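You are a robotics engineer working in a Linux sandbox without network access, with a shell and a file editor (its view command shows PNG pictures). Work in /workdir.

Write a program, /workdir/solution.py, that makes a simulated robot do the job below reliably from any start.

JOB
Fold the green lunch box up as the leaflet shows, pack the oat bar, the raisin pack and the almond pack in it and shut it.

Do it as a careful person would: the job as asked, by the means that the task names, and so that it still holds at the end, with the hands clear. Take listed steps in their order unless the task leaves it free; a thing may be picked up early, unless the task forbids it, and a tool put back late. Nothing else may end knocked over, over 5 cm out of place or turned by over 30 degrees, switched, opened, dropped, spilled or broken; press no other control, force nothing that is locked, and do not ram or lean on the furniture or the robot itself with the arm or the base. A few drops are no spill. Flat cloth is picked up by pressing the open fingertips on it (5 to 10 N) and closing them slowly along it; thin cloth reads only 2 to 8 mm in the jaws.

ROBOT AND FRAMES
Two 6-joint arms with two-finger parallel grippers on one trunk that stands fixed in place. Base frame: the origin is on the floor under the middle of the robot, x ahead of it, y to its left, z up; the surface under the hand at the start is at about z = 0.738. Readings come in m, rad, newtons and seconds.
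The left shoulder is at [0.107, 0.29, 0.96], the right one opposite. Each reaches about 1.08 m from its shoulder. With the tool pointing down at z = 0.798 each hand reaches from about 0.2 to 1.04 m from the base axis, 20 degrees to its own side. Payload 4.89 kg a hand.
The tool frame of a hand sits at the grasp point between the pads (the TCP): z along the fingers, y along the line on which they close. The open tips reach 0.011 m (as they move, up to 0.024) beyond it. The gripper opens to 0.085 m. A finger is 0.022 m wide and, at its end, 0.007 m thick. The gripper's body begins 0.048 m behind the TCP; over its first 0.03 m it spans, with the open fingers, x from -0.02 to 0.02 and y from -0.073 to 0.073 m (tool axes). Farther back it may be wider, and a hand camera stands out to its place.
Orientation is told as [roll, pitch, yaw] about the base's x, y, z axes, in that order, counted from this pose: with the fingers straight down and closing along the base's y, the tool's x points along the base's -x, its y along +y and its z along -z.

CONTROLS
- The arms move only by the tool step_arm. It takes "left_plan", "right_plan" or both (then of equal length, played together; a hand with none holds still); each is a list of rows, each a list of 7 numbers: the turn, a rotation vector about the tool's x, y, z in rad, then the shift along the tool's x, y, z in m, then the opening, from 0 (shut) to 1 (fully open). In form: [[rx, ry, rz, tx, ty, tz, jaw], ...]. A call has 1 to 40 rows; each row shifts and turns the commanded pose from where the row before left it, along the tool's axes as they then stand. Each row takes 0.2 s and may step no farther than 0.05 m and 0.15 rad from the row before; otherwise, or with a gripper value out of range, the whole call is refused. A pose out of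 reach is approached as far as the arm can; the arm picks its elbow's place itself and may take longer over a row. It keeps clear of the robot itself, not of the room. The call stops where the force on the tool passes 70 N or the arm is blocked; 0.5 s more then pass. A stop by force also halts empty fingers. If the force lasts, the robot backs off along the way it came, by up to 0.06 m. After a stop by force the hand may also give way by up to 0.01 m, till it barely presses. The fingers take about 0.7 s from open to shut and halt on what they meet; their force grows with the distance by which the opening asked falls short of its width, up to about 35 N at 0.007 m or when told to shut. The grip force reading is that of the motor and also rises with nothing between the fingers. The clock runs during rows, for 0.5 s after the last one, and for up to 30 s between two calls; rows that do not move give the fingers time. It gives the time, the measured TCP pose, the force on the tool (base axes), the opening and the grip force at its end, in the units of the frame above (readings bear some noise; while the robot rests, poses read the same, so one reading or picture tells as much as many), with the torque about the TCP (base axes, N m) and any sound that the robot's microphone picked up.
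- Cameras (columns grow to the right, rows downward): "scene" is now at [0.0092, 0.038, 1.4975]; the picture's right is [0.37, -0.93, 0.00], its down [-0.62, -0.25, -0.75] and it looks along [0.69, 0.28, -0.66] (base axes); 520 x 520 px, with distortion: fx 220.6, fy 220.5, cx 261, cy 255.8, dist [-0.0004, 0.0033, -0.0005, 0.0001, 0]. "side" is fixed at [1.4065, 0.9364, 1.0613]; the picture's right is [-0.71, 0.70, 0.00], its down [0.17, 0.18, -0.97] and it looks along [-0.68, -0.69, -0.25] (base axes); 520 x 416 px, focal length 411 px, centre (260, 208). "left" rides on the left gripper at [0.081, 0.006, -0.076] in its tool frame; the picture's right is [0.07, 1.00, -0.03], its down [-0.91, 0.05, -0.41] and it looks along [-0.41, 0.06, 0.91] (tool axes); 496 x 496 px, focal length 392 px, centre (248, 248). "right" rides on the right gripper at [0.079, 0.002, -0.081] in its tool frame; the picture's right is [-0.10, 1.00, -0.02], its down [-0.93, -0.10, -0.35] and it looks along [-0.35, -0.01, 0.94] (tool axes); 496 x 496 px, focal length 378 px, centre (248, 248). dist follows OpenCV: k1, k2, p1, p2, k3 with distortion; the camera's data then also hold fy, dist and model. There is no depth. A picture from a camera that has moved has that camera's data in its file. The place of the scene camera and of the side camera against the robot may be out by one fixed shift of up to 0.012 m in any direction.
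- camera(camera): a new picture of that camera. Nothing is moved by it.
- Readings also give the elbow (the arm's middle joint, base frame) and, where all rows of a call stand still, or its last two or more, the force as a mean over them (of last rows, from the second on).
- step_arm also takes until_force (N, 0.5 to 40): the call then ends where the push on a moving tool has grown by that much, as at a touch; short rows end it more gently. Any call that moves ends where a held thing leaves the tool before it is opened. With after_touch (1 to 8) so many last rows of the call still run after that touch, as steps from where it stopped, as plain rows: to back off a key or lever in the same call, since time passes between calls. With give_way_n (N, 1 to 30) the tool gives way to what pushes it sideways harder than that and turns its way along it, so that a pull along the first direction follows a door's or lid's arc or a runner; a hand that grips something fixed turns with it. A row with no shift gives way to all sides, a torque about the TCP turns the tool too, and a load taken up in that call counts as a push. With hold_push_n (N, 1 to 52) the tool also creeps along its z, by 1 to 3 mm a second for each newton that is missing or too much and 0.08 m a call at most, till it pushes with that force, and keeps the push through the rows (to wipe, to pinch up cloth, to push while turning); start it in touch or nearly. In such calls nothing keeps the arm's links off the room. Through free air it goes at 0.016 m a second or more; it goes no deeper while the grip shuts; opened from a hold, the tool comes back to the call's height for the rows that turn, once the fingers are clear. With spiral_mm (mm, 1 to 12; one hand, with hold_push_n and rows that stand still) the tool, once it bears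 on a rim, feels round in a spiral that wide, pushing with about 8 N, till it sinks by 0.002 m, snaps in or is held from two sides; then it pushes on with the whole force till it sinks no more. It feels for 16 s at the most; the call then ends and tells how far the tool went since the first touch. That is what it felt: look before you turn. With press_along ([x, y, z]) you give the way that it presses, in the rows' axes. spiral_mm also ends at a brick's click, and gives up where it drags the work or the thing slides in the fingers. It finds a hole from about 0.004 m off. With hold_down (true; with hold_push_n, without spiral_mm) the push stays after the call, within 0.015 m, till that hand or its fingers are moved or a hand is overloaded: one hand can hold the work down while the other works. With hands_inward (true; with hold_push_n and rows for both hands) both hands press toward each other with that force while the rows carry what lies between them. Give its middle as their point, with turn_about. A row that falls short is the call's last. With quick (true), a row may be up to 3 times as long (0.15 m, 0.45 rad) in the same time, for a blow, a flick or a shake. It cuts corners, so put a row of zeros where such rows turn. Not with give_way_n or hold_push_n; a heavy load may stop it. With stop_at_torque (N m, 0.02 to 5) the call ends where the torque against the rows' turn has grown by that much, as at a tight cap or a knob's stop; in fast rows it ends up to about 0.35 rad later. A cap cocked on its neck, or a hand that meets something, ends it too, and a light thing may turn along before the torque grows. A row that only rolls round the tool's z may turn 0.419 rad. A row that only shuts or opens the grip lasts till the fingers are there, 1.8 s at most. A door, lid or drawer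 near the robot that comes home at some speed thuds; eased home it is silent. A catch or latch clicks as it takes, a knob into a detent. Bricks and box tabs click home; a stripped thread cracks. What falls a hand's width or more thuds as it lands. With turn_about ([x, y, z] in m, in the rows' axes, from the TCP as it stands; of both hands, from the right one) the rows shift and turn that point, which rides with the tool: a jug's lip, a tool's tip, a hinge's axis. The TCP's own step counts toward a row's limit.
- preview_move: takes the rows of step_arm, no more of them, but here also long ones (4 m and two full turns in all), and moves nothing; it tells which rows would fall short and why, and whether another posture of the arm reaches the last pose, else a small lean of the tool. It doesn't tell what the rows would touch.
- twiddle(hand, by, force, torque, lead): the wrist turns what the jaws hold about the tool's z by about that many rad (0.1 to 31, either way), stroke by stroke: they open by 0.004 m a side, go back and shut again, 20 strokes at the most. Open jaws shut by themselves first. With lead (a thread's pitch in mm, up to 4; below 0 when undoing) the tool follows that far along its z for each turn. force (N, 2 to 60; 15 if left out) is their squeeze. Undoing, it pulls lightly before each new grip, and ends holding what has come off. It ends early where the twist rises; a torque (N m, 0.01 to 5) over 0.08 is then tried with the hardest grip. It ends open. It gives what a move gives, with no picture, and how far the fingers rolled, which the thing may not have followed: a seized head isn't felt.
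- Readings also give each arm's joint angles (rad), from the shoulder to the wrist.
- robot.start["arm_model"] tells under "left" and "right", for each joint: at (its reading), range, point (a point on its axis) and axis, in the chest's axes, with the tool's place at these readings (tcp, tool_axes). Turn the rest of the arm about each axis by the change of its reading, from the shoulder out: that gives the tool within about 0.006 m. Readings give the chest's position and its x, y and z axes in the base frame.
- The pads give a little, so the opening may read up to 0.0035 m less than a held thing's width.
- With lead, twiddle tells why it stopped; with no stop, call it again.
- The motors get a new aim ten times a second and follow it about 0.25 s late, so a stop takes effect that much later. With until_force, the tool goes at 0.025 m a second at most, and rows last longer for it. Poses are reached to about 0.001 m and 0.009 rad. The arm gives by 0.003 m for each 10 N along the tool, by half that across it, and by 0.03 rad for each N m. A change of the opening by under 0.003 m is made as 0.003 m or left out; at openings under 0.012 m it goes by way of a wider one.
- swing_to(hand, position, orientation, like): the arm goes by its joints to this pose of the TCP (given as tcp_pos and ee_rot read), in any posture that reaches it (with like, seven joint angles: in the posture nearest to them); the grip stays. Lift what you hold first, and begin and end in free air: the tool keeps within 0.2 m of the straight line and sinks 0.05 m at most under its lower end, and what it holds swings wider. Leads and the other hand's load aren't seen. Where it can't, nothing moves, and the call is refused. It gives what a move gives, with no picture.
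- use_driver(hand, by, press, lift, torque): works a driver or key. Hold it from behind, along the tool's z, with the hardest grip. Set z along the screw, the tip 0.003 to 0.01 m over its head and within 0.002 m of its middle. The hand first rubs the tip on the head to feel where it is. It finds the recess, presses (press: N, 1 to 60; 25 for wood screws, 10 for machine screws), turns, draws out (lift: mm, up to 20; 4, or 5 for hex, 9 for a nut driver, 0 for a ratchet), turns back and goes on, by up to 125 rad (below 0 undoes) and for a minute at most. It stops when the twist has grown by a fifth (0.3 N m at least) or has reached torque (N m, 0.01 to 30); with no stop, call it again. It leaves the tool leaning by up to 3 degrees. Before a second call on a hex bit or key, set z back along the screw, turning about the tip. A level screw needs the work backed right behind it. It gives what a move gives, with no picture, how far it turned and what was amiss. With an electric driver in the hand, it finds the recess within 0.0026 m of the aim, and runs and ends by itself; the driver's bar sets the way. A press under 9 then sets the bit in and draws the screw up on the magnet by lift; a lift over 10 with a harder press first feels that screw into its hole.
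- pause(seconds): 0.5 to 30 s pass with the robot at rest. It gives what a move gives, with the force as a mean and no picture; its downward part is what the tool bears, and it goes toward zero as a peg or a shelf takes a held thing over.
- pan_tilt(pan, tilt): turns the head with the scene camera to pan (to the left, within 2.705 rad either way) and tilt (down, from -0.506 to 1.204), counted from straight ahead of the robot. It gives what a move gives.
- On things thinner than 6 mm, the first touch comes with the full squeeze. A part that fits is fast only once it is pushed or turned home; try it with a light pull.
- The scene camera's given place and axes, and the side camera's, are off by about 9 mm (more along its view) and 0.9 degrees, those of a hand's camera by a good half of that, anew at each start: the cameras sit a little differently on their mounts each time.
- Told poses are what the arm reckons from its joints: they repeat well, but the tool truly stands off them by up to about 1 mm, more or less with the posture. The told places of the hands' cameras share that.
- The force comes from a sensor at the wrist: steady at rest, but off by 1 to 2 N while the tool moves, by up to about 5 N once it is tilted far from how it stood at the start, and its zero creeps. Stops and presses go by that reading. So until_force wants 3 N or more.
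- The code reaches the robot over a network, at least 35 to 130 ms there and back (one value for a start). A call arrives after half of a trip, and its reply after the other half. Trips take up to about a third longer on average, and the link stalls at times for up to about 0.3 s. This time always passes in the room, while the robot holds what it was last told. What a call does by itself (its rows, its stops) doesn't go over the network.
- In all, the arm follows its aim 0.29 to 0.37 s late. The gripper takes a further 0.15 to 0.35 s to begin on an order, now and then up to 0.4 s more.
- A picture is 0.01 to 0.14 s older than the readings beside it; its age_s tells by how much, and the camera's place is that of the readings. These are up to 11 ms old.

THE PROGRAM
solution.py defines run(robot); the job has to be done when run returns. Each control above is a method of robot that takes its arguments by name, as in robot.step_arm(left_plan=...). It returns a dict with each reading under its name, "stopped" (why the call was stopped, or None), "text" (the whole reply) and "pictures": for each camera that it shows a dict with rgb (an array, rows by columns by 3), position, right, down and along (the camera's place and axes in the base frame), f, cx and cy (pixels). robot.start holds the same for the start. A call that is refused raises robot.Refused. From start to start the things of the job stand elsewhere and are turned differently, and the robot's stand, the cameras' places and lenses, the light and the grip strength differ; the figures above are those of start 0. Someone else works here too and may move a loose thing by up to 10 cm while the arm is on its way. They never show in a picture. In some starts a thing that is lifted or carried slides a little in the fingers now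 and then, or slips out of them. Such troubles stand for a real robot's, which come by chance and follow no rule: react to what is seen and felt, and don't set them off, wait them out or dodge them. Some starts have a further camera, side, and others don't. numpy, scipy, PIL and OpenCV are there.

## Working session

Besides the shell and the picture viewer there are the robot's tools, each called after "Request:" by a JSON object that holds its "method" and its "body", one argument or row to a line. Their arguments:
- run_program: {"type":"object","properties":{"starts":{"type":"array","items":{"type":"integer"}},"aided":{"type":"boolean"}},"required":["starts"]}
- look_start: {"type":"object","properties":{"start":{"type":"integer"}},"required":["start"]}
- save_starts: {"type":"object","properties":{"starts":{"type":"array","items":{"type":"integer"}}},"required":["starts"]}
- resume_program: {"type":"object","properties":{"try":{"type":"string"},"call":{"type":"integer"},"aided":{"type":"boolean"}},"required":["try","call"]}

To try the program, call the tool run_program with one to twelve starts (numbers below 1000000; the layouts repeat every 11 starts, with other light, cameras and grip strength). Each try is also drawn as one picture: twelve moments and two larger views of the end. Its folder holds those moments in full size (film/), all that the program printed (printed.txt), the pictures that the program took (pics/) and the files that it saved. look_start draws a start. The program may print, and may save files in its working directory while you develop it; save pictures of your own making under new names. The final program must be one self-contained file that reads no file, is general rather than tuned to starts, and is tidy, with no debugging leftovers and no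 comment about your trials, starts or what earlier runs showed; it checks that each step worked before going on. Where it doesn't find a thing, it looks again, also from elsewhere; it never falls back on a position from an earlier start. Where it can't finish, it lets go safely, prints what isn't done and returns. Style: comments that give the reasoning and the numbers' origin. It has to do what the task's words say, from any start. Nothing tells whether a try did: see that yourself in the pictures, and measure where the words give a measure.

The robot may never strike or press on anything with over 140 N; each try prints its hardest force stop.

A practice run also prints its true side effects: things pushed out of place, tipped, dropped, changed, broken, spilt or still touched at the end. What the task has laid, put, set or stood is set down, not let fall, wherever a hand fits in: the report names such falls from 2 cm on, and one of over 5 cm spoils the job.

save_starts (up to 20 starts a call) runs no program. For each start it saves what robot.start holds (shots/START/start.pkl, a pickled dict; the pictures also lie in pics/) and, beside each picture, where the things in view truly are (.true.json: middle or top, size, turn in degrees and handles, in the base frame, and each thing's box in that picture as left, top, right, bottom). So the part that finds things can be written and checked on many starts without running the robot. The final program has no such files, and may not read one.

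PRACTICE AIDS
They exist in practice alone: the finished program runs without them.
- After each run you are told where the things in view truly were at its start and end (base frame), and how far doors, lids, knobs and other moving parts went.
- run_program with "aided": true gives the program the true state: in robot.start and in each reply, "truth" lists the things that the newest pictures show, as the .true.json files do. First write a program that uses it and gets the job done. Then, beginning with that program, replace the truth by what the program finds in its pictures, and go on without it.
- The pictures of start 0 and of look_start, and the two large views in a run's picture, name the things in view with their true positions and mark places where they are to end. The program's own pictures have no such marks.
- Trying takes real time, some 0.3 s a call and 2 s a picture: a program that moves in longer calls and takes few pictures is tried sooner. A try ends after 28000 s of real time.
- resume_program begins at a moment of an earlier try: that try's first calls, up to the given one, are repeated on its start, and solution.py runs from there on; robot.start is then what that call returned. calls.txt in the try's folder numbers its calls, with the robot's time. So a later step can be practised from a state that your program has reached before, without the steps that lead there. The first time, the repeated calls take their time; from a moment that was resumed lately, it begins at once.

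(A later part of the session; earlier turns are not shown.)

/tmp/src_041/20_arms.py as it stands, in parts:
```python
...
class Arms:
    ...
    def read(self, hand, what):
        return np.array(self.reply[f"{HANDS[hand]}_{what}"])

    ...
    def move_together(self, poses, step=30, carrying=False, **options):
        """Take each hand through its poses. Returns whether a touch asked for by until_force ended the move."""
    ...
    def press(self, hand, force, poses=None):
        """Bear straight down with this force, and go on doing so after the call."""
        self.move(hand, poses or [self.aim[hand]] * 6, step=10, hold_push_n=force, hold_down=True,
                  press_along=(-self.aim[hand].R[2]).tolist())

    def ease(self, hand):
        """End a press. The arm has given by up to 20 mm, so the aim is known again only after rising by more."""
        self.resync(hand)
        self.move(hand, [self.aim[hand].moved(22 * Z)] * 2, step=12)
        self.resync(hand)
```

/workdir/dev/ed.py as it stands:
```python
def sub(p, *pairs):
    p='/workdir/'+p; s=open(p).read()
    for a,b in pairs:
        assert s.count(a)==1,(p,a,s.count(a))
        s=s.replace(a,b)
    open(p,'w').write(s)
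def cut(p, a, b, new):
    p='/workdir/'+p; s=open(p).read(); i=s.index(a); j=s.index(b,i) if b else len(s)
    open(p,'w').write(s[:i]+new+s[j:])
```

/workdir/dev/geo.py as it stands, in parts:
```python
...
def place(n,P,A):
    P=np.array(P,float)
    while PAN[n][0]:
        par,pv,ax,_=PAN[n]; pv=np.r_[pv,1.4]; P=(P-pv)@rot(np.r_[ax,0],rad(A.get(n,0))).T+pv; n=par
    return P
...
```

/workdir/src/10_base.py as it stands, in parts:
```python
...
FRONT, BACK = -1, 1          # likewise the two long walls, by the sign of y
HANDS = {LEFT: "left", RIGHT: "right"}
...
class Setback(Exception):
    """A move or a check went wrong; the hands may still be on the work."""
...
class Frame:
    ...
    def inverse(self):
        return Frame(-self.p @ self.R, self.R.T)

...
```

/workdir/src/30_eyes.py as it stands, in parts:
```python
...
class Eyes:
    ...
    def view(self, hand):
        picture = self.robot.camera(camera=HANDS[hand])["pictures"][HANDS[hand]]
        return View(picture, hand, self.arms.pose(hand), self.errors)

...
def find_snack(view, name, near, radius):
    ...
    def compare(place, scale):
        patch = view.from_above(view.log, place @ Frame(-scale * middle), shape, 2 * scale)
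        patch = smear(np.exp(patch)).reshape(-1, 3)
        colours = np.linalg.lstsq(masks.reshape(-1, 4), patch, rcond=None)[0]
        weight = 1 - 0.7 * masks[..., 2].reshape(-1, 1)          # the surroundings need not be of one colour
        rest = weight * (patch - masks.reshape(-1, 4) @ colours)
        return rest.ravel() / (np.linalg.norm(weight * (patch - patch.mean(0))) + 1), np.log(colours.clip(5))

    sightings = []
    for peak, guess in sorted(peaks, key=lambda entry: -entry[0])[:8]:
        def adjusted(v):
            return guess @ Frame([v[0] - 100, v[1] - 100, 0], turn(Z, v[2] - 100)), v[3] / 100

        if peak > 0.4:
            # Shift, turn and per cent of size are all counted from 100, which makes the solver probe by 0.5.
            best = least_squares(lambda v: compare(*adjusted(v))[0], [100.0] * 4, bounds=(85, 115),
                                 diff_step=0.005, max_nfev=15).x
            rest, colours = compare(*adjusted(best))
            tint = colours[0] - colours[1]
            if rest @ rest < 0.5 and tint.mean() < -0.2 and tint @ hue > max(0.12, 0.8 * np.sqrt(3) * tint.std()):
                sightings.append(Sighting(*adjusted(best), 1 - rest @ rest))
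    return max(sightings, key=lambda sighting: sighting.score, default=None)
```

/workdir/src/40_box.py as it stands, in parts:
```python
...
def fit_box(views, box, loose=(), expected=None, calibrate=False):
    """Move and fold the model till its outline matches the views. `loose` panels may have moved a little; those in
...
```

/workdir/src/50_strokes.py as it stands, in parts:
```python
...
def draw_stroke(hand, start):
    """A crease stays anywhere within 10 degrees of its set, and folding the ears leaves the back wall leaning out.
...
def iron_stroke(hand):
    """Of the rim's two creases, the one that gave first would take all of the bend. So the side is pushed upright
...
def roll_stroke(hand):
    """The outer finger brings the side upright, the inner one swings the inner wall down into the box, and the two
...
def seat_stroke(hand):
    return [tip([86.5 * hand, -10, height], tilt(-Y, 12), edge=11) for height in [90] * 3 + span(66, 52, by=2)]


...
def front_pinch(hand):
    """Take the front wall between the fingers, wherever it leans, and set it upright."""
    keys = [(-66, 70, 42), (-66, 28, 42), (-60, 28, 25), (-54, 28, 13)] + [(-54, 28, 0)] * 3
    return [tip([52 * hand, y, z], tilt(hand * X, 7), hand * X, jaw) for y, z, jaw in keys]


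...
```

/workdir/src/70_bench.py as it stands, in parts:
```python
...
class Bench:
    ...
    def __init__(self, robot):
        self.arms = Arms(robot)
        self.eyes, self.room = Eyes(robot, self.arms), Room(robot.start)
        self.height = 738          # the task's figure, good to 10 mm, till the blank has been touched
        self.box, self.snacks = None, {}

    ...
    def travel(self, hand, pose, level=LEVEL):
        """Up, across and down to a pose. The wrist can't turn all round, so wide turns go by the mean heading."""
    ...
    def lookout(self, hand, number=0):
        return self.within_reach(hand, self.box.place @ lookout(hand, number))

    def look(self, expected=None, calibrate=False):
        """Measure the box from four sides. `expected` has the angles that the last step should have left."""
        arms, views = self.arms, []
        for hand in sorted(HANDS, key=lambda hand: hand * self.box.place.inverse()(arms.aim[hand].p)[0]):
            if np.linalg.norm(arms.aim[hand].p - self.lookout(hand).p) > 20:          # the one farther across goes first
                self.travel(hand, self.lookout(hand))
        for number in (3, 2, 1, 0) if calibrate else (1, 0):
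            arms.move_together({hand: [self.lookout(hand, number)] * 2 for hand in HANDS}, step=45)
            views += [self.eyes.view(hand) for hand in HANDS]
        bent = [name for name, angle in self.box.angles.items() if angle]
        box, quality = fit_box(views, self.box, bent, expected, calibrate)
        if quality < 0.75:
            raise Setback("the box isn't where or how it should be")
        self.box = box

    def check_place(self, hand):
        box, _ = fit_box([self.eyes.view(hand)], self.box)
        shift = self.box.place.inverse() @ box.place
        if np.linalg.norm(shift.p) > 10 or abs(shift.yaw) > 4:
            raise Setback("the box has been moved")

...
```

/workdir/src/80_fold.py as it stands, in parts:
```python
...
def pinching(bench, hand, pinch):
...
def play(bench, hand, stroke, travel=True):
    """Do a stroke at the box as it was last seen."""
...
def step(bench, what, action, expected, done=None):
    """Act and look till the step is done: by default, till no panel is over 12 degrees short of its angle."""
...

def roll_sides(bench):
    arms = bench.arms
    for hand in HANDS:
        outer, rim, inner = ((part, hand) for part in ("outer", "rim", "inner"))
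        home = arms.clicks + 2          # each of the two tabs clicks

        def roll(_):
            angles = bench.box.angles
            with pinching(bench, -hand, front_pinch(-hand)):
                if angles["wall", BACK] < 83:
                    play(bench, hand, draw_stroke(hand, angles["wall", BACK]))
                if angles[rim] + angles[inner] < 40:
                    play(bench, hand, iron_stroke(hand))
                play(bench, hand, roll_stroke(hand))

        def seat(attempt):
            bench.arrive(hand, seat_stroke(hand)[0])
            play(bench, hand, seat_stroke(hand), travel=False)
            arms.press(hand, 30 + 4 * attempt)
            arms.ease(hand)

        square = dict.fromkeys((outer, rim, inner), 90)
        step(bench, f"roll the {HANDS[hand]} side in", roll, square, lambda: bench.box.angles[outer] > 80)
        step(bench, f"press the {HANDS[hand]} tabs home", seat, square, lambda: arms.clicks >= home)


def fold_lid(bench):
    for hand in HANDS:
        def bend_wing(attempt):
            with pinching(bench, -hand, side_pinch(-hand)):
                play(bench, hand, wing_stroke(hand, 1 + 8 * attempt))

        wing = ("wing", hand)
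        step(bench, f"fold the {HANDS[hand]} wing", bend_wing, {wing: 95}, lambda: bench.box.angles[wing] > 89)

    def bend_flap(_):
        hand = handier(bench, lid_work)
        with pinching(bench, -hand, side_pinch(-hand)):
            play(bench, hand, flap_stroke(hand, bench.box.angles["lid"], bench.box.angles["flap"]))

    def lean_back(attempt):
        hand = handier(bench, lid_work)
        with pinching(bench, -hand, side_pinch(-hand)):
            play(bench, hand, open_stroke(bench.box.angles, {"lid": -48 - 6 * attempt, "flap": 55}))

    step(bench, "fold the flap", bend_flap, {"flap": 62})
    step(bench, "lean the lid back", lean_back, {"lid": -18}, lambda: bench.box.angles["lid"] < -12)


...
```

```bash
cd /workdir && python3 - <<'E'
exec(open('/workdir/dev/ed.py').read())
sub('src/30_eyes.py',("if rest @ rest < 0.5 and tint.mean()","if rest @ rest < limit and tint.mean()"),
("""    sightings = []
    for peak, guess""","""    # Wood and print can match by chance with a misfit of 0.38, and the wider the search, the likelier that is.
    sightings, limit = [], 0.4 if radius < 100 else 0.3
    for peak, guess"""))
cut('src/80_fold.py','def roll_sides','def fold_lid','''def roll_sides(bench):
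    arms = bench.arms
    for hand in HANDS:
        outer, rim, inner = square = {(part, hand): 90 for part in ("outer", "rim", "inner")}
        home = arms.clicks + 2          # each of the two tabs clicks

        def roll(attempt):
            angles = bench.box.angles
            with pinching(bench, -hand, front_pinch(-hand)):
                if angles["wall", BACK] < 83:
                    play(bench, hand, draw_stroke(hand, angles["wall", BACK]))
                if angles[rim] + angles[inner] < 40:
                    play(bench, hand, iron_stroke(hand))
                play(bench, hand, roll_stroke(hand))
            bench.look(square)
            if bench.box.angles[outer] < 80:
                raise Setback("it sprang back")
            play(bench, hand, seat_stroke(hand))
            arms.press(hand, 30 + 4 * attempt)
            arms.ease(hand)

        step(bench, f"roll the {HANDS[hand]} side in", roll, square, lambda: arms.clicks >= home)
        bench.lock(*square, ("ear", hand, FRONT), ("ear", hand, BACK))
    bench.lock(("wall", FRONT), ("wall", BACK))


''')
sub('src/70_bench.py',("self.box, self.snacks = None, {}","self.box, self.locked, self.snacks = None, set(), {}"))
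cut('src/70_bench.py','    def look(self','    def check_place','''    def lock(self, *panels):
        """The tabs hold these panels square, so they need no more measuring."""
        self.locked.update(panels)
        self.box.angles.update(dict.fromkeys(panels, 90))

    def views_of_box(self, lookouts):
        arms, views = self.arms, []
        for hand in sorted(HANDS, key=lambda hand: hand * self.box.place.inverse()(arms.aim[hand].p)[0]):
            if np.linalg.norm(arms.aim[hand].p - self.lookout(hand).p) > 20:          # the one farther across goes first
                self.travel(hand, self.lookout(hand))
        for number in lookouts:
            arms.move_together({hand: [self.lookout(hand, number)] * 2 for hand in HANDS}, step=45)
            views += [self.eyes.view(hand) for hand in HANDS]
        return views

    def look(self, expected=None, calibrate=False):
        """Measure the box from four sides, and once more with views from farther off if it matches badly (snacks
        in it cost 0.17). `expected` has the angles that the last step should have left."""
        bent = [name for name, angle in self.box.angles.items() if angle and name not in self.locked]
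        for lookouts, enough in (((3, 2, 1, 0) if calibrate else (1, 0), 0.75), ((2, 1, 0), 0.65)):
            self.box, quality = fit_box(self.views_of_box(lookouts), self.box, bent, expected, calibrate)
            if quality > enough:
                return
        raise Setback("the box isn't where or how it should be")

''')
E
dev/mk.sh "truth=False"
```

```text
(no output)
```

Request:
{"method": "run_program", "body": {
  "starts": [0,1,2,3,4,5,6,7,8,9,10],
  "aided": true
}}

```text
start 0: the program ran to its end; ended at 1644 s after 644 calls; force stops 0; side effects: none; picture: runs/054_start0/film.png
truly, at the start (base frame, m): green lunch box middle [0.788, 0.311, 0.739], turned -148.0 degrees; oat bar middle [1.1, 0.37, 0.746], turned -80.0 degrees; green lunch box inside top [0.79, 0.307, 0.741], turned -148.0 degrees; raisin pack middle [0.569, 0.049, 0.745], turned 63.0 degrees; almond pack middle [0.989, 0.563, 0.745], turned -96.0 degrees; green lunch box right front ear middle [0.652, 0.32, 0.739], turned to 0.0 degrees (shut 90.0, open 0.0); green lunch box right inner wall middle [0.636, 0.216, 0.739], turned to -0.0 degrees (shut 90.0, open 0.0); green lunch box right wall top middle [0.662, 0.232, 0.739], turned to -0.0 degrees (shut 90.0, open 0.0); green lunch box front wall middle [0.745, 0.38, 0.739], turned to -0.0 degrees (shut 90.0, open 0.0); green lunch box right outer wall middle [0.688, 0.248, 0.739], turned to 0.0 degrees (shut 90.0, open 0.0); green lunch box right back ear middle [0.737, 0.184, 0.739], turned to -0.0 degrees (shut 90.0, open 0.0); green lunch box right lid wing middle [0.79, 0.12, 0.739], turned to 0.0 degrees (shut 90.0, open 0.0); green lunch box left front ear middle [0.84, 0.438, 0.739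], turned to 0.0 degrees (shut 90.0, open 0.0)
truly, at the end (base frame, m): green lunch box middle [0.54, -0.026, 0.739], turned -107.0 degrees; oat bar middle [0.54, -0.029, 0.764], turned -76.0 degrees; green lunch box inside top [0.544, -0.027, 0.741], turned -107.0 degrees; raisin pack middle [0.535, -0.057, 0.748], turned -17.0 degrees; almond pack middle [0.554, 0.005, 0.748], turned -17.0 degrees; green lunch box right wall top middle [0.515, -0.11, 0.794], turned to 88.5 degrees (shut 90.0, open 0.0); green lunch box right outer wall middle [0.514, -0.113, 0.767], turned to 89.5 degrees (shut 90.0, open 0.0); green lunch box right front ear middle [0.485, -0.101, 0.766], turned to 89.5 degrees (shut 90.0, open 0.0); green lunch box right inner wall middle [0.516, -0.106, 0.767], turned to 90.7 degrees (shut 90.0, open 0.0); green lunch box right lid wing middle [0.518, -0.101, 0.772], turned to 95.0 degrees (shut 90.0, open 0.0); green lunch box right back ear middle [0.544, -0.118, 0.765], turned to 89.5 degrees (shut 90.0, open 0.0)
truly, parts that move: green lunch box right front ear turns from 90 (shut) to 0 (open) degrees: 0 at the start, -13.7 to 142.2 on the way, 89.5 at the end; green lunch box right inner wall turns from 90 (shut) to 0 (open) degrees: -0 at the start, -0 to 109.5 on the way, 90.7 at the end; green lunch box right wall top turns from 90 (shut) to 0 (open) degrees: -0 at the start, -0 to 98.3 on the way, 88.5 at the end; green lunch box front wall turns from 90 (shut) to 0 (open) degrees: -0 at the start, -0 to 141.3 on the way, 89.2 at the end; green lunch box right outer wall turns from 90 (shut) to 0 (open) degrees: 0 at the start, 0 to 90.5 on the way, 89.5 at the end; green lunch box right back ear turns from 90 (shut) to 0 (open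) degrees: -0 at the start, -20.9 to 141 on the way, 89.5 at the end; green lunch box right lid wing turns from 90 (shut) to 0 (open) degrees: 0 at the start, 0 to 172 on the way, 95 at the end; green lunch box left front ear turns from 90 (shut) to 0 (open) degrees: 0 at the start, -13.7 to 142.8 on the way, 89.5 at the end

start 1: the program ran to its end; ended at 1632 s after 630 calls; force stops 0; side effects: none; picture: runs/054_start1/film.png
truly, at the start (base frame, m): green lunch box middle [0.736, 0.367, 0.738], turned -155.0 degrees; oat bar middle [0.895, 0.695, 0.744], turned 116.0 degrees; green lunch box inside top [0.737, 0.363, 0.739], turned -155.0 degrees; raisin pack middle [0.98, 0.481, 0.745], turned -92.0 degrees; almond pack middle [0.448, 0.119, 0.744], turned 104.0 degrees; green lunch box right inner wall middle [0.572, 0.292, 0.738], turned to -0.0 degrees (shut 90.0, open 0.0); green lunch box right wall top middle [0.6, 0.304, 0.738], turned to -0.0 degrees (shut 90.0, open 0.0); green lunch box right back ear middle [0.668, 0.248, 0.738], turned to -0.0 degrees (shut 90.0, open 0.0); green lunch box right lid wing middle [0.713, 0.178, 0.738], turned to 0.0 degrees (shut 90.0, open 0.0); green lunch box right outer wall middle [0.628, 0.317, 0.738], turned to 0.0 degrees (shut 90.0, open 0.0); green lunch box right front ear middle [0.601, 0.393, 0.738], turned to 0.0 degrees (shut 90.0, open 0.0); green lunch box front wall middle [0.702, 0.44, 0.738], turned to -0.0 degrees (shut 90.0, open 0.0); green lunch box lid middle [0.803, 0.22, 0.738], turned to 0.0 degrees (shut 90.0, open 0.0)
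truly, at the end (base frame, m): green lunch box middle [0.536, -0.004, 0.738], turned -83.0 degrees; oat bar middle [0.541, -0.01, 0.763], turned 127.0 degrees; green lunch box inside top [0.54, -0.003, 0.739], turned -83.0 degrees; raisin pack middle [0.54, -0.034, 0.748], turned -173.0 degrees; almond pack middle [0.536, 0.033, 0.747], turned -173.0 degrees; green lunch box left wall top middle [0.526, 0.083, 0.793], turned to 91.2 degrees (shut 90.0, open 0.0); green lunch box right wall top middle [0.547, -0.091, 0.793], turned to 89.4 degrees (shut 90.0, open 0.0); green lunch box right front ear middle [0.516, -0.095, 0.764], turned to 89.5 degrees (shut 90.0, open 0.0); green lunch box left front ear middle [0.495, 0.079, 0.764], turned to 89.5 degrees (shut 90.0, open 0.0); green lunch box left outer wall middle [0.525, 0.087, 0.765], turned to 89.5 degrees (shut 90.0, open 0.0); green lunch box right outer wall middle [0.547, -0.094, 0.765], turned to 89.5 degrees (shut 90.0, open 0.0); green lunch box left lid wing middle [0.527, 0.074, 0.771], turned to 94.4 degrees (shut 90.0, open 0.0); green lunch box left inner wall middle [0.526, 0.079, 0.766], turned to 88.0 degrees (shut 90.0, open 0.0); green lunch box right lid wing middle [0.546, -0.081, 0.771], turned to 95.1 degrees (shut 90.0, open 0.0); green lunch box right inner wall middle [0.546, -0.087, 0.766], turned to 89.8 degrees (shut 90.0, open 0.0)
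truly, parts that move: green lunch box right inner wall turns from 90 (shut) to 0 (open) degrees: -0 at the start, -0 to 109.9 on the way, 89.8 at the end; green lunch box right wall top turns from 90 (shut) to 0 (open) degrees: -0 at the start, -0 to 98.9 on the way, 89.4 at the end; green lunch box right back ear turns from 90 (shut) to 0 (open) degrees: -0 at the start, -24.3 to 139.7 on the way, 89.5 at the end; green lunch box right lid wing turns from 90 (shut) to 0 (open) degrees: 0 at the start, 0 to 172 on the way, 95.1 at the end; green lunch box right outer wall turns from 90 (shut) to 0 (open) degrees: 0 at the start, 0 to 90.4 on the way, 89.5 at the end; green lunch box right front ear turns from 90 (shut) to 0 (open) degrees: 0 at the start, -14.2 to 140.1 on the way, 89.5 at the end; green lunch box front wall turns from 90 (shut) to 0 (open) degrees: -0 at the start, -0 to 141.5 on the way, 89.2 at the end; green lunch box lid turns from 90 (shut) to 0 (open) degrees: 0 at the start, -13.5 to 90.7 on the way, 90.7 at the end

start 2: the program ran to its end; ended at 1205 s after 459 calls; force stops 0; side effects: none; picture: runs/054_start2/film.png
truly, at the start (base frame, m): green lunch box middle [0.748, -0.289, 0.735], turned 14.0 degrees; oat bar middle [0.508, -0.226, 0.741], turned 10.0 degrees; green lunch box inside top [0.747, -0.285, 0.736], turned 14.0 degrees; raisin pack middle [1.031, -0.336, 0.741], turned -141.0 degrees; almond pack middle [0.48, -0.329, 0.74], turned -47.0 degrees; green lunch box tuck flap middle [0.692, -0.058, 0.734], turned to 0.0 degrees (shut 90.0, open 0.0); green lunch box left lid wing middle [0.613, -0.155, 0.734], turned to 0.0 degrees (shut 90.0, open 0.0); green lunch box lid middle [0.71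, -0.132, 0.734], turned to 0.0 degrees (shut 90.0, open 0.0); green lunch box right lid wing middle [0.806, -0.108, 0.734], turned to 0.0 degrees (shut 90.0, open 0.0); green lunch box back wall middle [0.728, -0.21, 0.734], turned to -0.0 degrees (shut 90.0, open 0.0); green lunch box left back ear middle [0.621, -0.237, 0.734], turned to 0.0 degrees (shut 90.0, open 0.0); green lunch box right back ear middle [0.837, -0.185, 0.734], turned to -0.0 degrees (shut 90.0, open 0.0); green lunch box left outer wall middle [0.633, -0.317, 0.735], turned to 0.0 degrees (shut 90.0, open 0.0); leaflet middle [0.969, 0.084, 0.866], turned -9.0 degrees; green lunch box left wall top middle [0.603, -0.324, 0.735], turned to -0.0 degrees (shut 90.0, open 0.0); green lunch box left inner wall middle [0.573, -0.332, 0.735], turned to -0.0 degrees (shut 90.0, open 0.0)
truly, at the end (base frame, m): green lunch box middle [0.537, -0.187, 0.734], turned -69.0 degrees; oat bar middle [0.323, -0.033, 0.741], turned 20.0 degrees; green lunch box inside top [0.541, -0.186, 0.736], turned -69.0 degrees; raisin pack middle [1.031, -0.336, 0.741], turned -141.0 degrees; almond pack middle [0.327, -0.209, 0.74], turned 20.0 degrees; green lunch box right lid wing middle [0.599, -0.247, 0.843], turned to 95.2 degrees (shut 90.0, open 0.0); green lunch box tuck flap middle [0.583, -0.17, 0.916], turned to 24.1 degrees (shut 90.0, open 0.0); green lunch box right wall top middle [0.569, -0.269, 0.789], turned to 93.4 degrees (shut 90.0, open 0.0); green lunch box right front ear middle [0.54, -0.28, 0.761], turned to 89.5 degrees (shut 90.0, open 0.0); green lunch box right outer wall middle [0.57, -0.272, 0.762], turned to 89.5 degrees (shut 90.0, open 0.0); green lunch box right inner wall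 middle [0.567, -0.266, 0.762], turned to 85.8 degrees (shut 90.0, open 0.0); green lunch box lid middle [0.59, -0.167, 0.842], turned to -1.2 degrees (shut 90.0, open 0.0); green lunch box front wall middle [0.487, -0.207, 0.762], turned to 90.1 degrees (shut 90.0, open 0.0); green lunch box right back ear middle [0.597, -0.258, 0.761], turned to 89.5 degrees (shut 90.0, open 0.0)
truly, parts that move: green lunch box tuck flap turns from 90 (shut) to 0 (open) degrees: 0 at the start, 0 to 34.5 on the way, 24.1 at the end; green lunch box left lid wing turns from 90 (shut) to 0 (open) degrees: 0 at the start, 0 to 169.4 on the way, 93.2 at the end; green lunch box lid turns from 90 (shut) to 0 (open) degrees: 0 at the start, -6.6 to 11.7 on the way, -1.2 at the end; green lunch box right lid wing turns from 90 (shut) to 0 (open) degrees: 0 at the start, 0 to 172 on the way, 95.2 at the end; green lunch box back wall turns from 90 (shut) to 0 (open) degrees: -0 at the start, -0 to 147.1 on the way, 89.4 at the end; green lunch box left back ear turns from 90 (shut) to 0 (open) degrees: 0 at the start, -26.3 to 140.1 on the way, 89.5 at the end; green lunch box right back ear turns from 90 (shut) to 0 (open) degrees: -0 at the start, -26.3 to 141.2 on the way, 89.5 at the end; green lunch box left outer wall turns from 90 (shut) to 0 (open) degrees: 0 at the start, 0 to 90.5 on the way, 89.5 at the end

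start 3: the program ran to its end; ended at 1199 s after 466 calls; force stops 0; side effects: none; picture: runs/054_start3/film.png
truly, at the start (base frame, m): green lunch box middle [0.76, -0.322, 0.737], turned -3.0 degrees; oat bar middle [0.578, -0.046, 0.744], turned 111.0 degrees; green lunch box inside top [0.761, -0.318, 0.739], turned -3.0 degrees; raisin pack middle [0.494, -0.141, 0.744], turned -176.0 degrees; almond pack middle [1.115, -0.377, 0.744], turned 0.0 degrees; green lunch box left front ear middle [0.646, -0.397, 0.737], turned to 0.0 degrees (shut 90.0, open 0.0); green lunch box left lid wing middle [0.669, -0.155, 0.737], turned to 0.0 degrees (shut 90.0, open 0.0); green lunch box left inner wall middle [0.581, -0.313, 0.737], turned to -0.0 degrees (shut 90.0, open 0.0); green lunch box left wall top middle [0.611, -0.315, 0.737], turned to -0.0 degrees (shut 90.0, open 0.0); green lunch box front wall middle [0.757, -0.403, 0.737], turned to -0.0 degrees (shut 90.0, open 0.0); green lunch box left outer wall middle [0.642, -0.316, 0.737], turned to 0.0 degrees (shut 90.0, open 0.0); green lunch box tuck flap middle [0.772, -0.084, 0.737], turned to 0.0 degrees (shut 90.0, open 0.0); green lunch box left back ear middle [0.653, -0.236, 0.737], turned to 0.0 degrees (shut 90.0, open 0.0); green lunch box lid middle [0.768, -0.16, 0.737], turned to 0.0 degrees (shut 90.0, open 0.0); leaflet middle [0.868, 0.122, 0.868], turned 13.0 degrees; green lunch box right front ear middle [0.868, -0.407, 0.737], turned to 0.0 degrees (shut 90.0, open 0.0)
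truly, at the end (base frame, m): green lunch box middle [0.515, -0.209, 0.737], turned -66.0 degrees; oat bar middle [0.548, 0.073, 0.744], turned -160.0 degrees; green lunch box inside top [0.519, -0.207, 0.738], turned -66.0 degrees; raisin pack middle [0.329, 0.029, 0.744], turned -160.0 degrees; almond pack middle [1.115, -0.377, 0.744], turned 0.0 degrees; green lunch box right lid wing middle [0.58, -0.265, 0.846], turned to 95.0 degrees (shut 90.0, open 0.0); green lunch box tuck flap middle [0.56, -0.189, 0.919], turned to 22.8 degrees (shut 90.0, open 0.0); green lunch box right wall top middle [0.55, -0.289, 0.792], turned to 93.4 degrees (shut 90.0, open 0.0); green lunch box right front ear middle [0.522, -0.301, 0.763], turned to 89.5 degrees (shut 90.0, open 0.0); green lunch box right outer wall middle [0.552, -0.292, 0.765], turned to 89.5 degrees (shut 90.0, open 0.0); green lunch box right inner wall middle [0.549, -0.286, 0.765], turned to 85.8 degrees (shut 90.0, open 0.0); green lunch box lid middle [0.567, -0.186, 0.844], turned to -1.3 degrees (shut 90.0, open 0.0); green lunch box front wall middle [0.465, -0.231, 0.764], turned to 89.9 degrees (shut 90.0, open 0.0); green lunch box right back ear middle [0.578, -0.277, 0.763], turned to 89.5 degrees (shut 90.0, open 0.0)
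truly, parts that move: green lunch box left front ear turns from 90 (shut) to 0 (open) degrees: 0 at the start, -13 to 143.5 on the way, 89.5 at the end; green lunch box left lid wing turns from 90 (shut) to 0 (open) degrees: 0 at the start, -0.2 to 172 on the way, 95.1 at the end; green lunch box left inner wall turns from 90 (shut) to 0 (open) degrees: -0 at the start, -0 to 109.6 on the way, 88.2 at the end; green lunch box left wall top turns from 90 (shut) to 0 (open) degrees: -0 at the start, -0 to 93.9 on the way, 91.1 at the end; green lunch box front wall turns from 90 (shut) to 0 (open) degrees: -0 at the start, -0 to 141 on the way, 89.9 at the end; green lunch box left outer wall turns from 90 (shut) to 0 (open) degrees: 0 at the start, 0 to 90.5 on the way, 89.5 at the end; green lunch box tuck flap turns from 90 (shut) to 0 (open) degrees: 0 at the start, 0 to 31.9 on the way, 22.8 at the end; green lunch box left back ear turns from 90 (shut) to 0 (open) degrees: 0 at the start, -22.2 to 141.6 on the way, 89.5 at the end

start 4: the program ran to its end; ended at 1596 s after 596 calls; force stops 0; side effects: none; picture: runs/054_start4/film.png
truly, at the start (base frame, m): green lunch box middle [0.739, 0.381, 0.739], turned -141.0 degrees; oat bar middle [0.623, 0.13, 0.745], turned -39.0 degrees; green lunch box inside top [0.741, 0.378, 0.74], turned -141.0 degrees; raisin pack middle [1.096, 0.502, 0.746], turned 5.0 degrees; almond pack middle [0.843, 0.581, 0.745], turned 169.0 degrees; green lunch box right front ear middle [0.602, 0.373, 0.739], turned to 0.0 degrees (shut 90.0, open 0.0); green lunch box right inner wall middle [0.6, 0.267, 0.739], turned to -0.0 degrees (shut 90.0, open 0.0); green lunch box right wall top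 middle [0.623, 0.287, 0.739], turned to -0.0 degrees (shut 90.0, open 0.0); green lunch box front wall middle [0.687, 0.444, 0.739], turned to -0.0 degrees (shut 90.0, open 0.0); green lunch box right outer wall middle [0.647, 0.306, 0.739], turned to 0.0 degrees (shut 90.0, open 0.0); green lunch box right back ear middle [0.704, 0.249, 0.739], turned to -0.0 degrees (shut 90.0, open 0.0); green lunch box right lid wing middle [0.765, 0.192, 0.739], turned to 0.0 degrees (shut 90.0, open 0.0)
truly, at the end (base frame, m): green lunch box middle [0.537, 0.064, 0.739], turned -121.0 degrees; oat bar middle [0.546, 0.071, 0.765], turned 29.0 degrees; green lunch box inside top [0.54, 0.062, 0.74], turned -121.0 degrees; raisin pack middle [0.522, 0.036, 0.749], turned -31.0 degrees; almond pack middle [0.558, 0.087, 0.748], turned 149.0 degrees; green lunch box left wall top middle [0.582, 0.139, 0.794], turned to 89.4 degrees (shut 90.0, open 0.0); green lunch box left front ear middle [0.556, 0.155, 0.765], turned to 89.5 degrees (shut 90.0, open 0.0); green lunch box left lid wing middle [0.577, 0.131, 0.772], turned to 93.6 degrees (shut 90.0, open 0.0); green lunch box left outer wall middle [0.584, 0.142, 0.766], turned to 89.5 degrees (shut 90.0, open 0.0); green lunch box left inner wall middle [0.58, 0.136, 0.767], turned to 89.8 degrees (shut 90.0, open 0.0); green lunch box front wall middle [0.49, 0.092, 0.766], turned to 89.2 degrees (shut 90.0, open 0.0); green lunch box tuck flap middle [0.493, 0.09, 0.766], turned to 88.9 degrees (shut 90.0, open 0.0); green lunch box lid middle [0.537, 0.064, 0.792], turned to 90.6 degrees (shut 90.0, open 0.0)
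truly, parts that move: green lunch box right front ear turns from 90 (shut) to 0 (open) degrees: 0 at the start, -18.4 to 142 on the way, 89.5 at the end; green lunch box right inner wall turns from 90 (shut) to 0 (open) degrees: -0 at the start, -0 to 109.3 on the way, 88.1 at the end; green lunch box right wall top turns from 90 (shut) to 0 (open) degrees: -0 at the start, -0 to 99 on the way, 91.2 at the end; green lunch box front wall turns from 90 (shut) to 0 (open) degrees: -0 at the start, -0 to 142.8 on the way, 89.2 at the end; green lunch box right outer wall turns from 90 (shut) to 0 (open) degrees: 0 at the start, 0 to 90.5 on the way, 89.5 at the end; green lunch box right back ear turns from 90 (shut) to 0 (open) degrees: -0 at the start, -22.1 to 134.1 on the way, 89.5 at the end; green lunch box right lid wing turns from 90 (shut) to 0 (open) degrees: 0 at the start, 0 to 172 on the way, 95.3 at the end; green lunch box back wall turns from 90 (shut) to 0 (open) degrees: -0 at the start, -0 to 145.6 on the way, 91.2 at the end

start 5: the program ran to its end; ended at 1626 s after 618 calls; force stops 0; side effects: none; picture: runs/054_start5/film.png
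truly, at the start (base frame, m): green lunch box middle [0.795, 0.272, 0.738], turned -157.0 degrees; oat bar middle [1.002, 0.504, 0.745], turned 103.0 degrees; green lunch box inside top [0.796, 0.268, 0.74], turned -157.0 degrees; raisin pack middle [1.08, 0.343, 0.745], turned 20.0 degrees; almond pack middle [0.543, 0.075, 0.745], turned 142.0 degrees; green lunch box right front ear middle [0.661, 0.303, 0.738], turned to 0.0 degrees (shut 90.0, open 0.0); green lunch box right lid wing middle [0.765, 0.084, 0.738], turned to 0.0 degrees (shut 90.0, open 0.0); green lunch box right inner wall middle [0.629, 0.203, 0.738], turned to -0.0 degrees (shut 90.0, open 0.0); green lunch box right back ear middle [0.723, 0.155, 0.738], turned to -0.0 degrees (shut 90.0, open 0.0); green lunch box right wall top middle [0.657, 0.215, 0.738], turned to -0.0 degrees (shut 90.0, open 0.0); green lunch box front wall middle [0.764, 0.347, 0.738], turned to -0.0 degrees (shut 90.0, open 0.0); green lunch box right outer wall middle [0.685, 0.226, 0.738], turned to 0.0 degrees (shut 90.0, open 0.0); green lunch box lid middle [0.857, 0.123, 0.738], turned to 0.0 degrees (shut 90.0, open 0.0); green lunch box tuck flap middle [0.886, 0.052, 0.738], turned to 0.0 degrees (shut 90.0, open 0.0); green lunch box back wall middle [0.826, 0.196, 0.738], turned to -0.0 degrees (shut 90.0, open 0.0); green lunch box left front ear middle [0.867, 0.388, 0.738], turned to 0.0 degrees (shut 90.0, open 0.0)
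truly, at the end (base frame, m): green lunch box middle [0.575, -0.003, 0.738], turned -112.0 degrees; oat bar middle [0.577, -0.014, 0.764], turned 98.0 degrees; green lunch box inside top [0.579, -0.005, 0.739], turned -112.0 degrees; raisin pack middle [0.568, -0.034, 0.748], turned -22.0 degrees; almond pack middle [0.594, 0.023, 0.748], turned 158.0 degrees; green lunch box right wall top middle [0.542, -0.084, 0.793], turned to 91.4 degrees (shut 90.0, open 0.0); green lunch box right outer wall middle [0.541, -0.087, 0.766], turned to 89.5 degrees (shut 90.0, open 0.0)
truly, parts that move: green lunch box right front ear turns from 90 (shut) to 0 (open) degrees: 0 at the start, -12.5 to 143.3 on the way, 89.5 at the end; green lunch box right lid wing turns from 90 (shut) to 0 (open) degrees: 0 at the start, 0 to 172 on the way, 95.1 at the end; green lunch box right inner wall turns from 90 (shut) to 0 (open) degrees: -0 at the start, -0 to 109.6 on the way, 87.9 at the end; green lunch box right back ear turns from 90 (shut) to 0 (open) degrees: -0 at the start, -24.9 to 140.7 on the way, 89.5 at the end; green lunch box right wall top turns from 90 (shut) to 0 (open) degrees: -0 at the start, -0 to 99.1 on the way, 91.4 at the end; green lunch box front wall turns from 90 (shut) to 0 (open) degrees: -0 at the start, -0 to 140.7 on the way, 89.2 at the end; green lunch box right outer wall turns from 90 (shut) to 0 (open) degrees: 0 at the start, 0 to 90.5 on the way, 89.5 at the end; green lunch box lid turns from 90 (shut) to 0 (open) degrees: 0 at the start, -12.7 to 91.2 on the way, 91.2 at the end

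start 6: the program ran to its end; ended at 1597 s after 609 calls; force stops 0; side effects: none; picture: runs/054_start6/film.png
truly, at the start (base frame, m): green lunch box middle [0.747, 0.312, 0.736], turned -113.0 degrees; oat bar middle [0.682, 0.021, 0.742], turned 63.0 degrees; green lunch box inside top [0.751, 0.311, 0.738], turned -113.0 degrees; raisin pack middle [1.116, 0.354, 0.742], turned -32.0 degrees; almond pack middle [0.919, 0.584, 0.743], turned -125.0 degrees; green lunch box left front ear middle [0.716, 0.446, 0.736], turned to 0.0 degrees (shut 90.0, open 0.0); green lunch box right inner wall middle [0.678, 0.147, 0.736], turned to -0.0 degrees (shut 90.0, open 0.0); green lunch box front wall middle [0.672, 0.344, 0.736], turned to -0.0 degrees (shut 90.0, open 0.0); green lunch box right wall top middle [0.689, 0.175, 0.736], turned to -0.0 degrees (shut 90.0, open 0.0); green lunch box left wall top middle [0.805, 0.45, 0.736], turned to -0.0 degrees (shut 90.0, open 0.0); green lunch box left outer wall middle [0.793, 0.422, 0.736], turned to 0.0 degrees (shut 90.0, open 0.0); green lunch box left inner wall middle [0.817, 0.478, 0.736], turned to -0.0 degrees (shut 90.0, open 0.0); green lunch box right outer wall middle [0.701, 0.203, 0.736], turned to 0.0 degrees (shut 90.0, open 0.0); green lunch box right front ear middle [0.63, 0.241, 0.736], turned to 0.0 degrees (shut 90.0, open 0.0); green lunch box right back ear middle [0.778, 0.179, 0.736], turned to -0.0 degrees (shut 90.0, open 0.0); green lunch box right lid wing middle [0.858, 0.158, 0.736], turned to 0.0 degrees (shut 90.0, open 0.0)
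truly, at the end (base frame, m): green lunch box middle [0.55, 0.001, 0.736], turned -109.0 degrees; oat bar middle [0.557, 0.009, 0.761], turned 41.0 degrees; green lunch box inside top [0.554, 0.0, 0.738], turned -109.0 degrees; raisin pack middle [0.543, -0.032, 0.745], turned -18.0 degrees; almond pack middle [0.565, 0.031, 0.746], turned 161.0 degrees; green lunch box right wall top middle [0.522, -0.082, 0.791], turned to 91.3 degrees (shut 90.0, open 0.0); green lunch box left wall top middle [0.579, 0.084, 0.791], turned to 89.4 degrees (shut 90.0, open 0.0); green lunch box right outer wall middle [0.52, -0.085, 0.764], turned to 89.5 degrees (shut 90.0, open 0.0); green lunch box left front ear middle [0.549, 0.094, 0.763], turned to 89.5 degrees (shut 90.0, open 0.0); green lunch box right front ear middle [0.492, -0.072, 0.763], turned to 89.5 degrees (shut 90.0, open 0.0); green lunch box right lid wing middle [0.525, -0.072, 0.77], turned to 95.1 degrees (shut 90.0, open 0.0); green lunch box right inner wall middle [0.523, -0.078, 0.764], turned to 88.0 degrees (shut 90.0, open 0.0); green lunch box right back ear middle [0.55, -0.091, 0.762], turned to 89.5 degrees (shut 90.0, open 0.0)
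truly, parts that move: green lunch box left front ear turns from 90 (shut) to 0 (open) degrees: 0 at the start, -19 to 144.2 on the way, 89.5 at the end; green lunch box right inner wall turns from 90 (shut) to 0 (open) degrees: -0 at the start, -0 to 109.6 on the way, 88 at the end; green lunch box front wall turns from 90 (shut) to 0 (open) degrees: -0 at the start, -0 to 143 on the way, 89.2 at the end; green lunch box right wall top turns from 90 (shut) to 0 (open) degrees: -0 at the start, -0 to 98.1 on the way, 91.3 at the end; green lunch box left wall top turns from 90 (shut) to 0 (open) degrees: -0 at the start, -0 to 95.2 on the way, 89.4 at the end; green lunch box left outer wall turns from 90 (shut) to 0 (open) degrees: 0 at the start, 0 to 90.4 on the way, 89.5 at the end; green lunch box left inner wall turns from 90 (shut) to 0 (open) degrees: -0 at the start, -0 to 109.9 on the way, 89.8 at the end; green lunch box right outer wall turns from 90 (shut) to 0 (open) degrees: 0 at the start, 0 to 90.5 on the way, 89.5 at the end

start 7: the program ran to its end; ended at 1566 s after 586 calls; force stops 0; side effects: none; picture: runs/054_start7/film.png
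truly, at the start (base frame, m): green lunch box middle [0.779, 0.307, 0.749], turned -112.0 degrees; oat bar middle [1.02, 0.472, 0.756], turned 14.0 degrees; green lunch box inside top [0.783, 0.306, 0.75], turned -112.0 degrees; raisin pack middle [0.679, -0.116, 0.754], turned -180.0 degrees; almond pack middle [1.061, 0.389, 0.755], turned -12.0 degrees; green lunch box right inner wall middle [0.712, 0.141, 0.749], turned to -0.0 degrees (shut 90.0, open 0.0); green lunch box front wall middle [0.704, 0.338, 0.748], turned to -0.0 degrees (shut 90.0, open 0.0); green lunch box right wall top middle [0.723, 0.169, 0.749], turned to -0.0 degrees (shut 90.0, open 0.0); green lunch box right front ear middle [0.663, 0.234, 0.748], turned to 0.0 degrees (shut 90.0, open 0.0); green lunch box left front ear middle [0.747, 0.44, 0.748], turned to 0.0 degrees (shut 90.0, open 0.0); green lunch box right outer wall middle [0.735, 0.197, 0.749], turned to 0.0 degrees (shut 90.0, open 0.0); green lunch box right back ear middle [0.812, 0.174, 0.749], turned to -0.0 degrees (shut 90.0, open 0.0); green lunch box left outer wall middle [0.824, 0.417, 0.749], turned to 0.0 degrees (shut 90.0, open 0.0)
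truly, at the end (base frame, m): green lunch box middle [0.566, -0.042, 0.748], turned -100.0 degrees; oat bar middle [0.567, -0.049, 0.775], turned -69.0 degrees; green lunch box inside top [0.57, -0.042, 0.75], turned -100.0 degrees; raisin pack middle [0.566, -0.071, 0.757], turned 171.0 degrees; almond pack middle [0.573, -0.006, 0.758], turned -10.0 degrees; green lunch box right wall top middle [0.551, -0.128, 0.804], turned to 88.7 degrees (shut 90.0, open 0.0); green lunch box right front ear middle [0.521, -0.123, 0.775], turned to 89.5 degrees (shut 90.0, open 0.0); green lunch box right outer wall middle [0.55, -0.131, 0.776], turned to 89.5 degrees (shut 90.0, open 0.0); green lunch box right lid wing middle [0.553, -0.119, 0.782], turned to 93.9 degrees (shut 90.0, open 0.0); green lunch box right inner wall middle [0.551, -0.124, 0.777], turned to 90.6 degrees (shut 90.0, open 0.0); green lunch box right back ear middle [0.58, -0.133, 0.774], turned to 89.5 degrees (shut 90.0, open 0.0)
truly, parts that move: green lunch box right inner wall turns from 90 (shut) to 0 (open) degrees: -0 at the start, -0 to 109.3 on the way, 90.6 at the end; green lunch box front wall turns from 90 (shut) to 0 (open) degrees: -0 at the start, -0 to 139.6 on the way, 89.1 at the end; green lunch box right wall top turns from 90 (shut) to 0 (open) degrees: -0 at the start, -0 to 98.5 on the way, 88.7 at the end; green lunch box right front ear turns from 90 (shut) to 0 (open) degrees: 0 at the start, -10.2 to 142.2 on the way, 89.5 at the end; green lunch box left front ear turns from 90 (shut) to 0 (open) degrees: 0 at the start, -10.2 to 140.4 on the way, 89.5 at the end; green lunch box right outer wall turns from 90 (shut) to 0 (open) degrees: 0 at the start, 0 to 90.5 on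 the way, 89.5 at the end; green lunch box right back ear turns from 90 (shut) to 0 (open) degrees: -0 at the start, -23.1 to 139.5 on the way, 89.5 at the end; green lunch box left outer wall turns from 90 (shut) to 0 (open) degrees: 0 at the start, 0 to 90.4 on the way, 89.5 at the end

start 8: the program ran to its end; ended at 1538 s after 590 calls; force stops 0; side effects: none; picture: runs/054_start8/film.png
truly, at the start (base frame, m): green lunch box middle [0.769, 0.359, 0.732], turned -143.0 degrees; oat bar middle [0.643, 0.081, 0.738], turned 9.0 degrees; green lunch box inside top [0.771, 0.356, 0.734], turned -143.0 degrees; raisin pack middle [1.047, 0.438, 0.738], turned -19.0 degrees; almond pack middle [0.865, 0.653, 0.738], turned -110.0 degrees; bagged loaf middle [0.736, -0.21, 0.894], turned -115.0 degrees; green lunch box front wall middle [0.72, 0.425, 0.732], turned to -0.0 degrees (shut 90.0, open 0.0); green lunch box right front ear middle [0.632, 0.358, 0.732], turned to 0.0 degrees (shut 90.0, open 0.0); green lunch box left front ear middle [0.81, 0.49, 0.732], turned to 0.0 degrees (shut 90.0, open 0.0); green lunch box right inner wall middle [0.624, 0.252, 0.732], turned to -0.0 degrees (shut 90.0, open 0.0); green lunch box right outer wall middle [0.673, 0.289, 0.732], turned to 0.0 degrees (shut 90.0, open 0.0); green lunch box right wall top middle [0.649, 0.27, 0.732], turned to -0.0 degrees (shut 90.0, open 0.0); green lunch box right lid wing middle [0.785, 0.17, 0.732], turned to 0.0 degrees (shut 90.0, open 0.0); green lunch box right back ear middle [0.727, 0.229, 0.732], turned to -0.0 degrees (shut 90.0, open 0.0); green lunch box left outer wall middle [0.864, 0.43, 0.732], turned to 0.0 degrees (shut 90.0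, open 0.0)
truly, at the end (base frame, m): green lunch box middle [0.528, 0.109, 0.732], turned -111.0 degrees; oat bar middle [0.537, 0.117, 0.757], turned 39.0 degrees; green lunch box inside top [0.532, 0.108, 0.734], turned -111.0 degrees; raisin pack middle [0.52, 0.077, 0.741], turned -21.0 degrees; almond pack middle [0.545, 0.138, 0.741], turned 159.0 degrees; green lunch box left wall top middle [0.56, 0.191, 0.787], turned to 89.3 degrees (shut 90.0, open 0.0); green lunch box left front ear middle [0.531, 0.202, 0.759], turned to 89.5 degrees (shut 90.0, open 0.0); green lunch box left lid wing middle [0.556, 0.182, 0.766], turned to 95.0 degrees (shut 90.0, open 0.0); green lunch box left outer wall middle [0.561, 0.194, 0.76], turned to 89.5 degrees (shut 90.0, open 0.0); green lunch box left inner wall middle [0.558, 0.187, 0.76], turned to 89.9 degrees (shut 90.0, open 0.0); bagged loaf middle [0.736, -0.21, 0.894], turned -115.0 degrees; green lunch box front wall middle [0.477, 0.129, 0.759], turned to 89.1 degrees (shut 90.0, open 0.0); green lunch box tuck flap middle [0.48, 0.128, 0.76], turned to 89.3 degrees (shut 90.0, open 0.0); green lunch box lid middle [0.529, 0.109, 0.786], turned to 90.3 degrees (shut 90.0, open 0.0); green lunch box left back ear middle [0.588, 0.18, 0.758], turned to 89.5 degrees (shut 90.0, open 0.0)
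truly, parts that move: green lunch box front wall turns from 90 (shut) to 0 (open) degrees: -0 at the start, -0 to 141 on the way, 89.1 at the end; green lunch box right front ear turns from 90 (shut) to 0 (open) degrees: 0 at the start, -13.2 to 144.4 on the way, 89.5 at the end; green lunch box left front ear turns from 90 (shut) to 0 (open) degrees: 0 at the start, -13.2 to 142.8 on the way, 89.5 at the end; green lunch box right inner wall turns from 90 (shut) to 0 (open) degrees: -0 at the start, -0 to 109.6 on the way, 88.3 at the end; green lunch box right outer wall turns from 90 (shut) to 0 (open) degrees: 0 at the start, 0 to 90.5 on the way, 89.5 at the end; green lunch box right wall top turns from 90 (shut) to 0 (open) degrees: -0 at the start, -0 to 98.4 on the way, 90.9 at the end; green lunch box right lid wing turns from 90 (shut) to 0 (open) degrees: 0 at the start, 0 to 172 on the way, 95.3 at the end; green lunch box right back ear turns from 90 (shut) to 0 (open) degrees: -0 at the start, -23.4 to 140.9 on the way, 89.5 at the end

start 9: the program ran to its end; ended at 1611 s after 595 calls; force stops 0; side effects: none; picture: runs/054_start9/film.png
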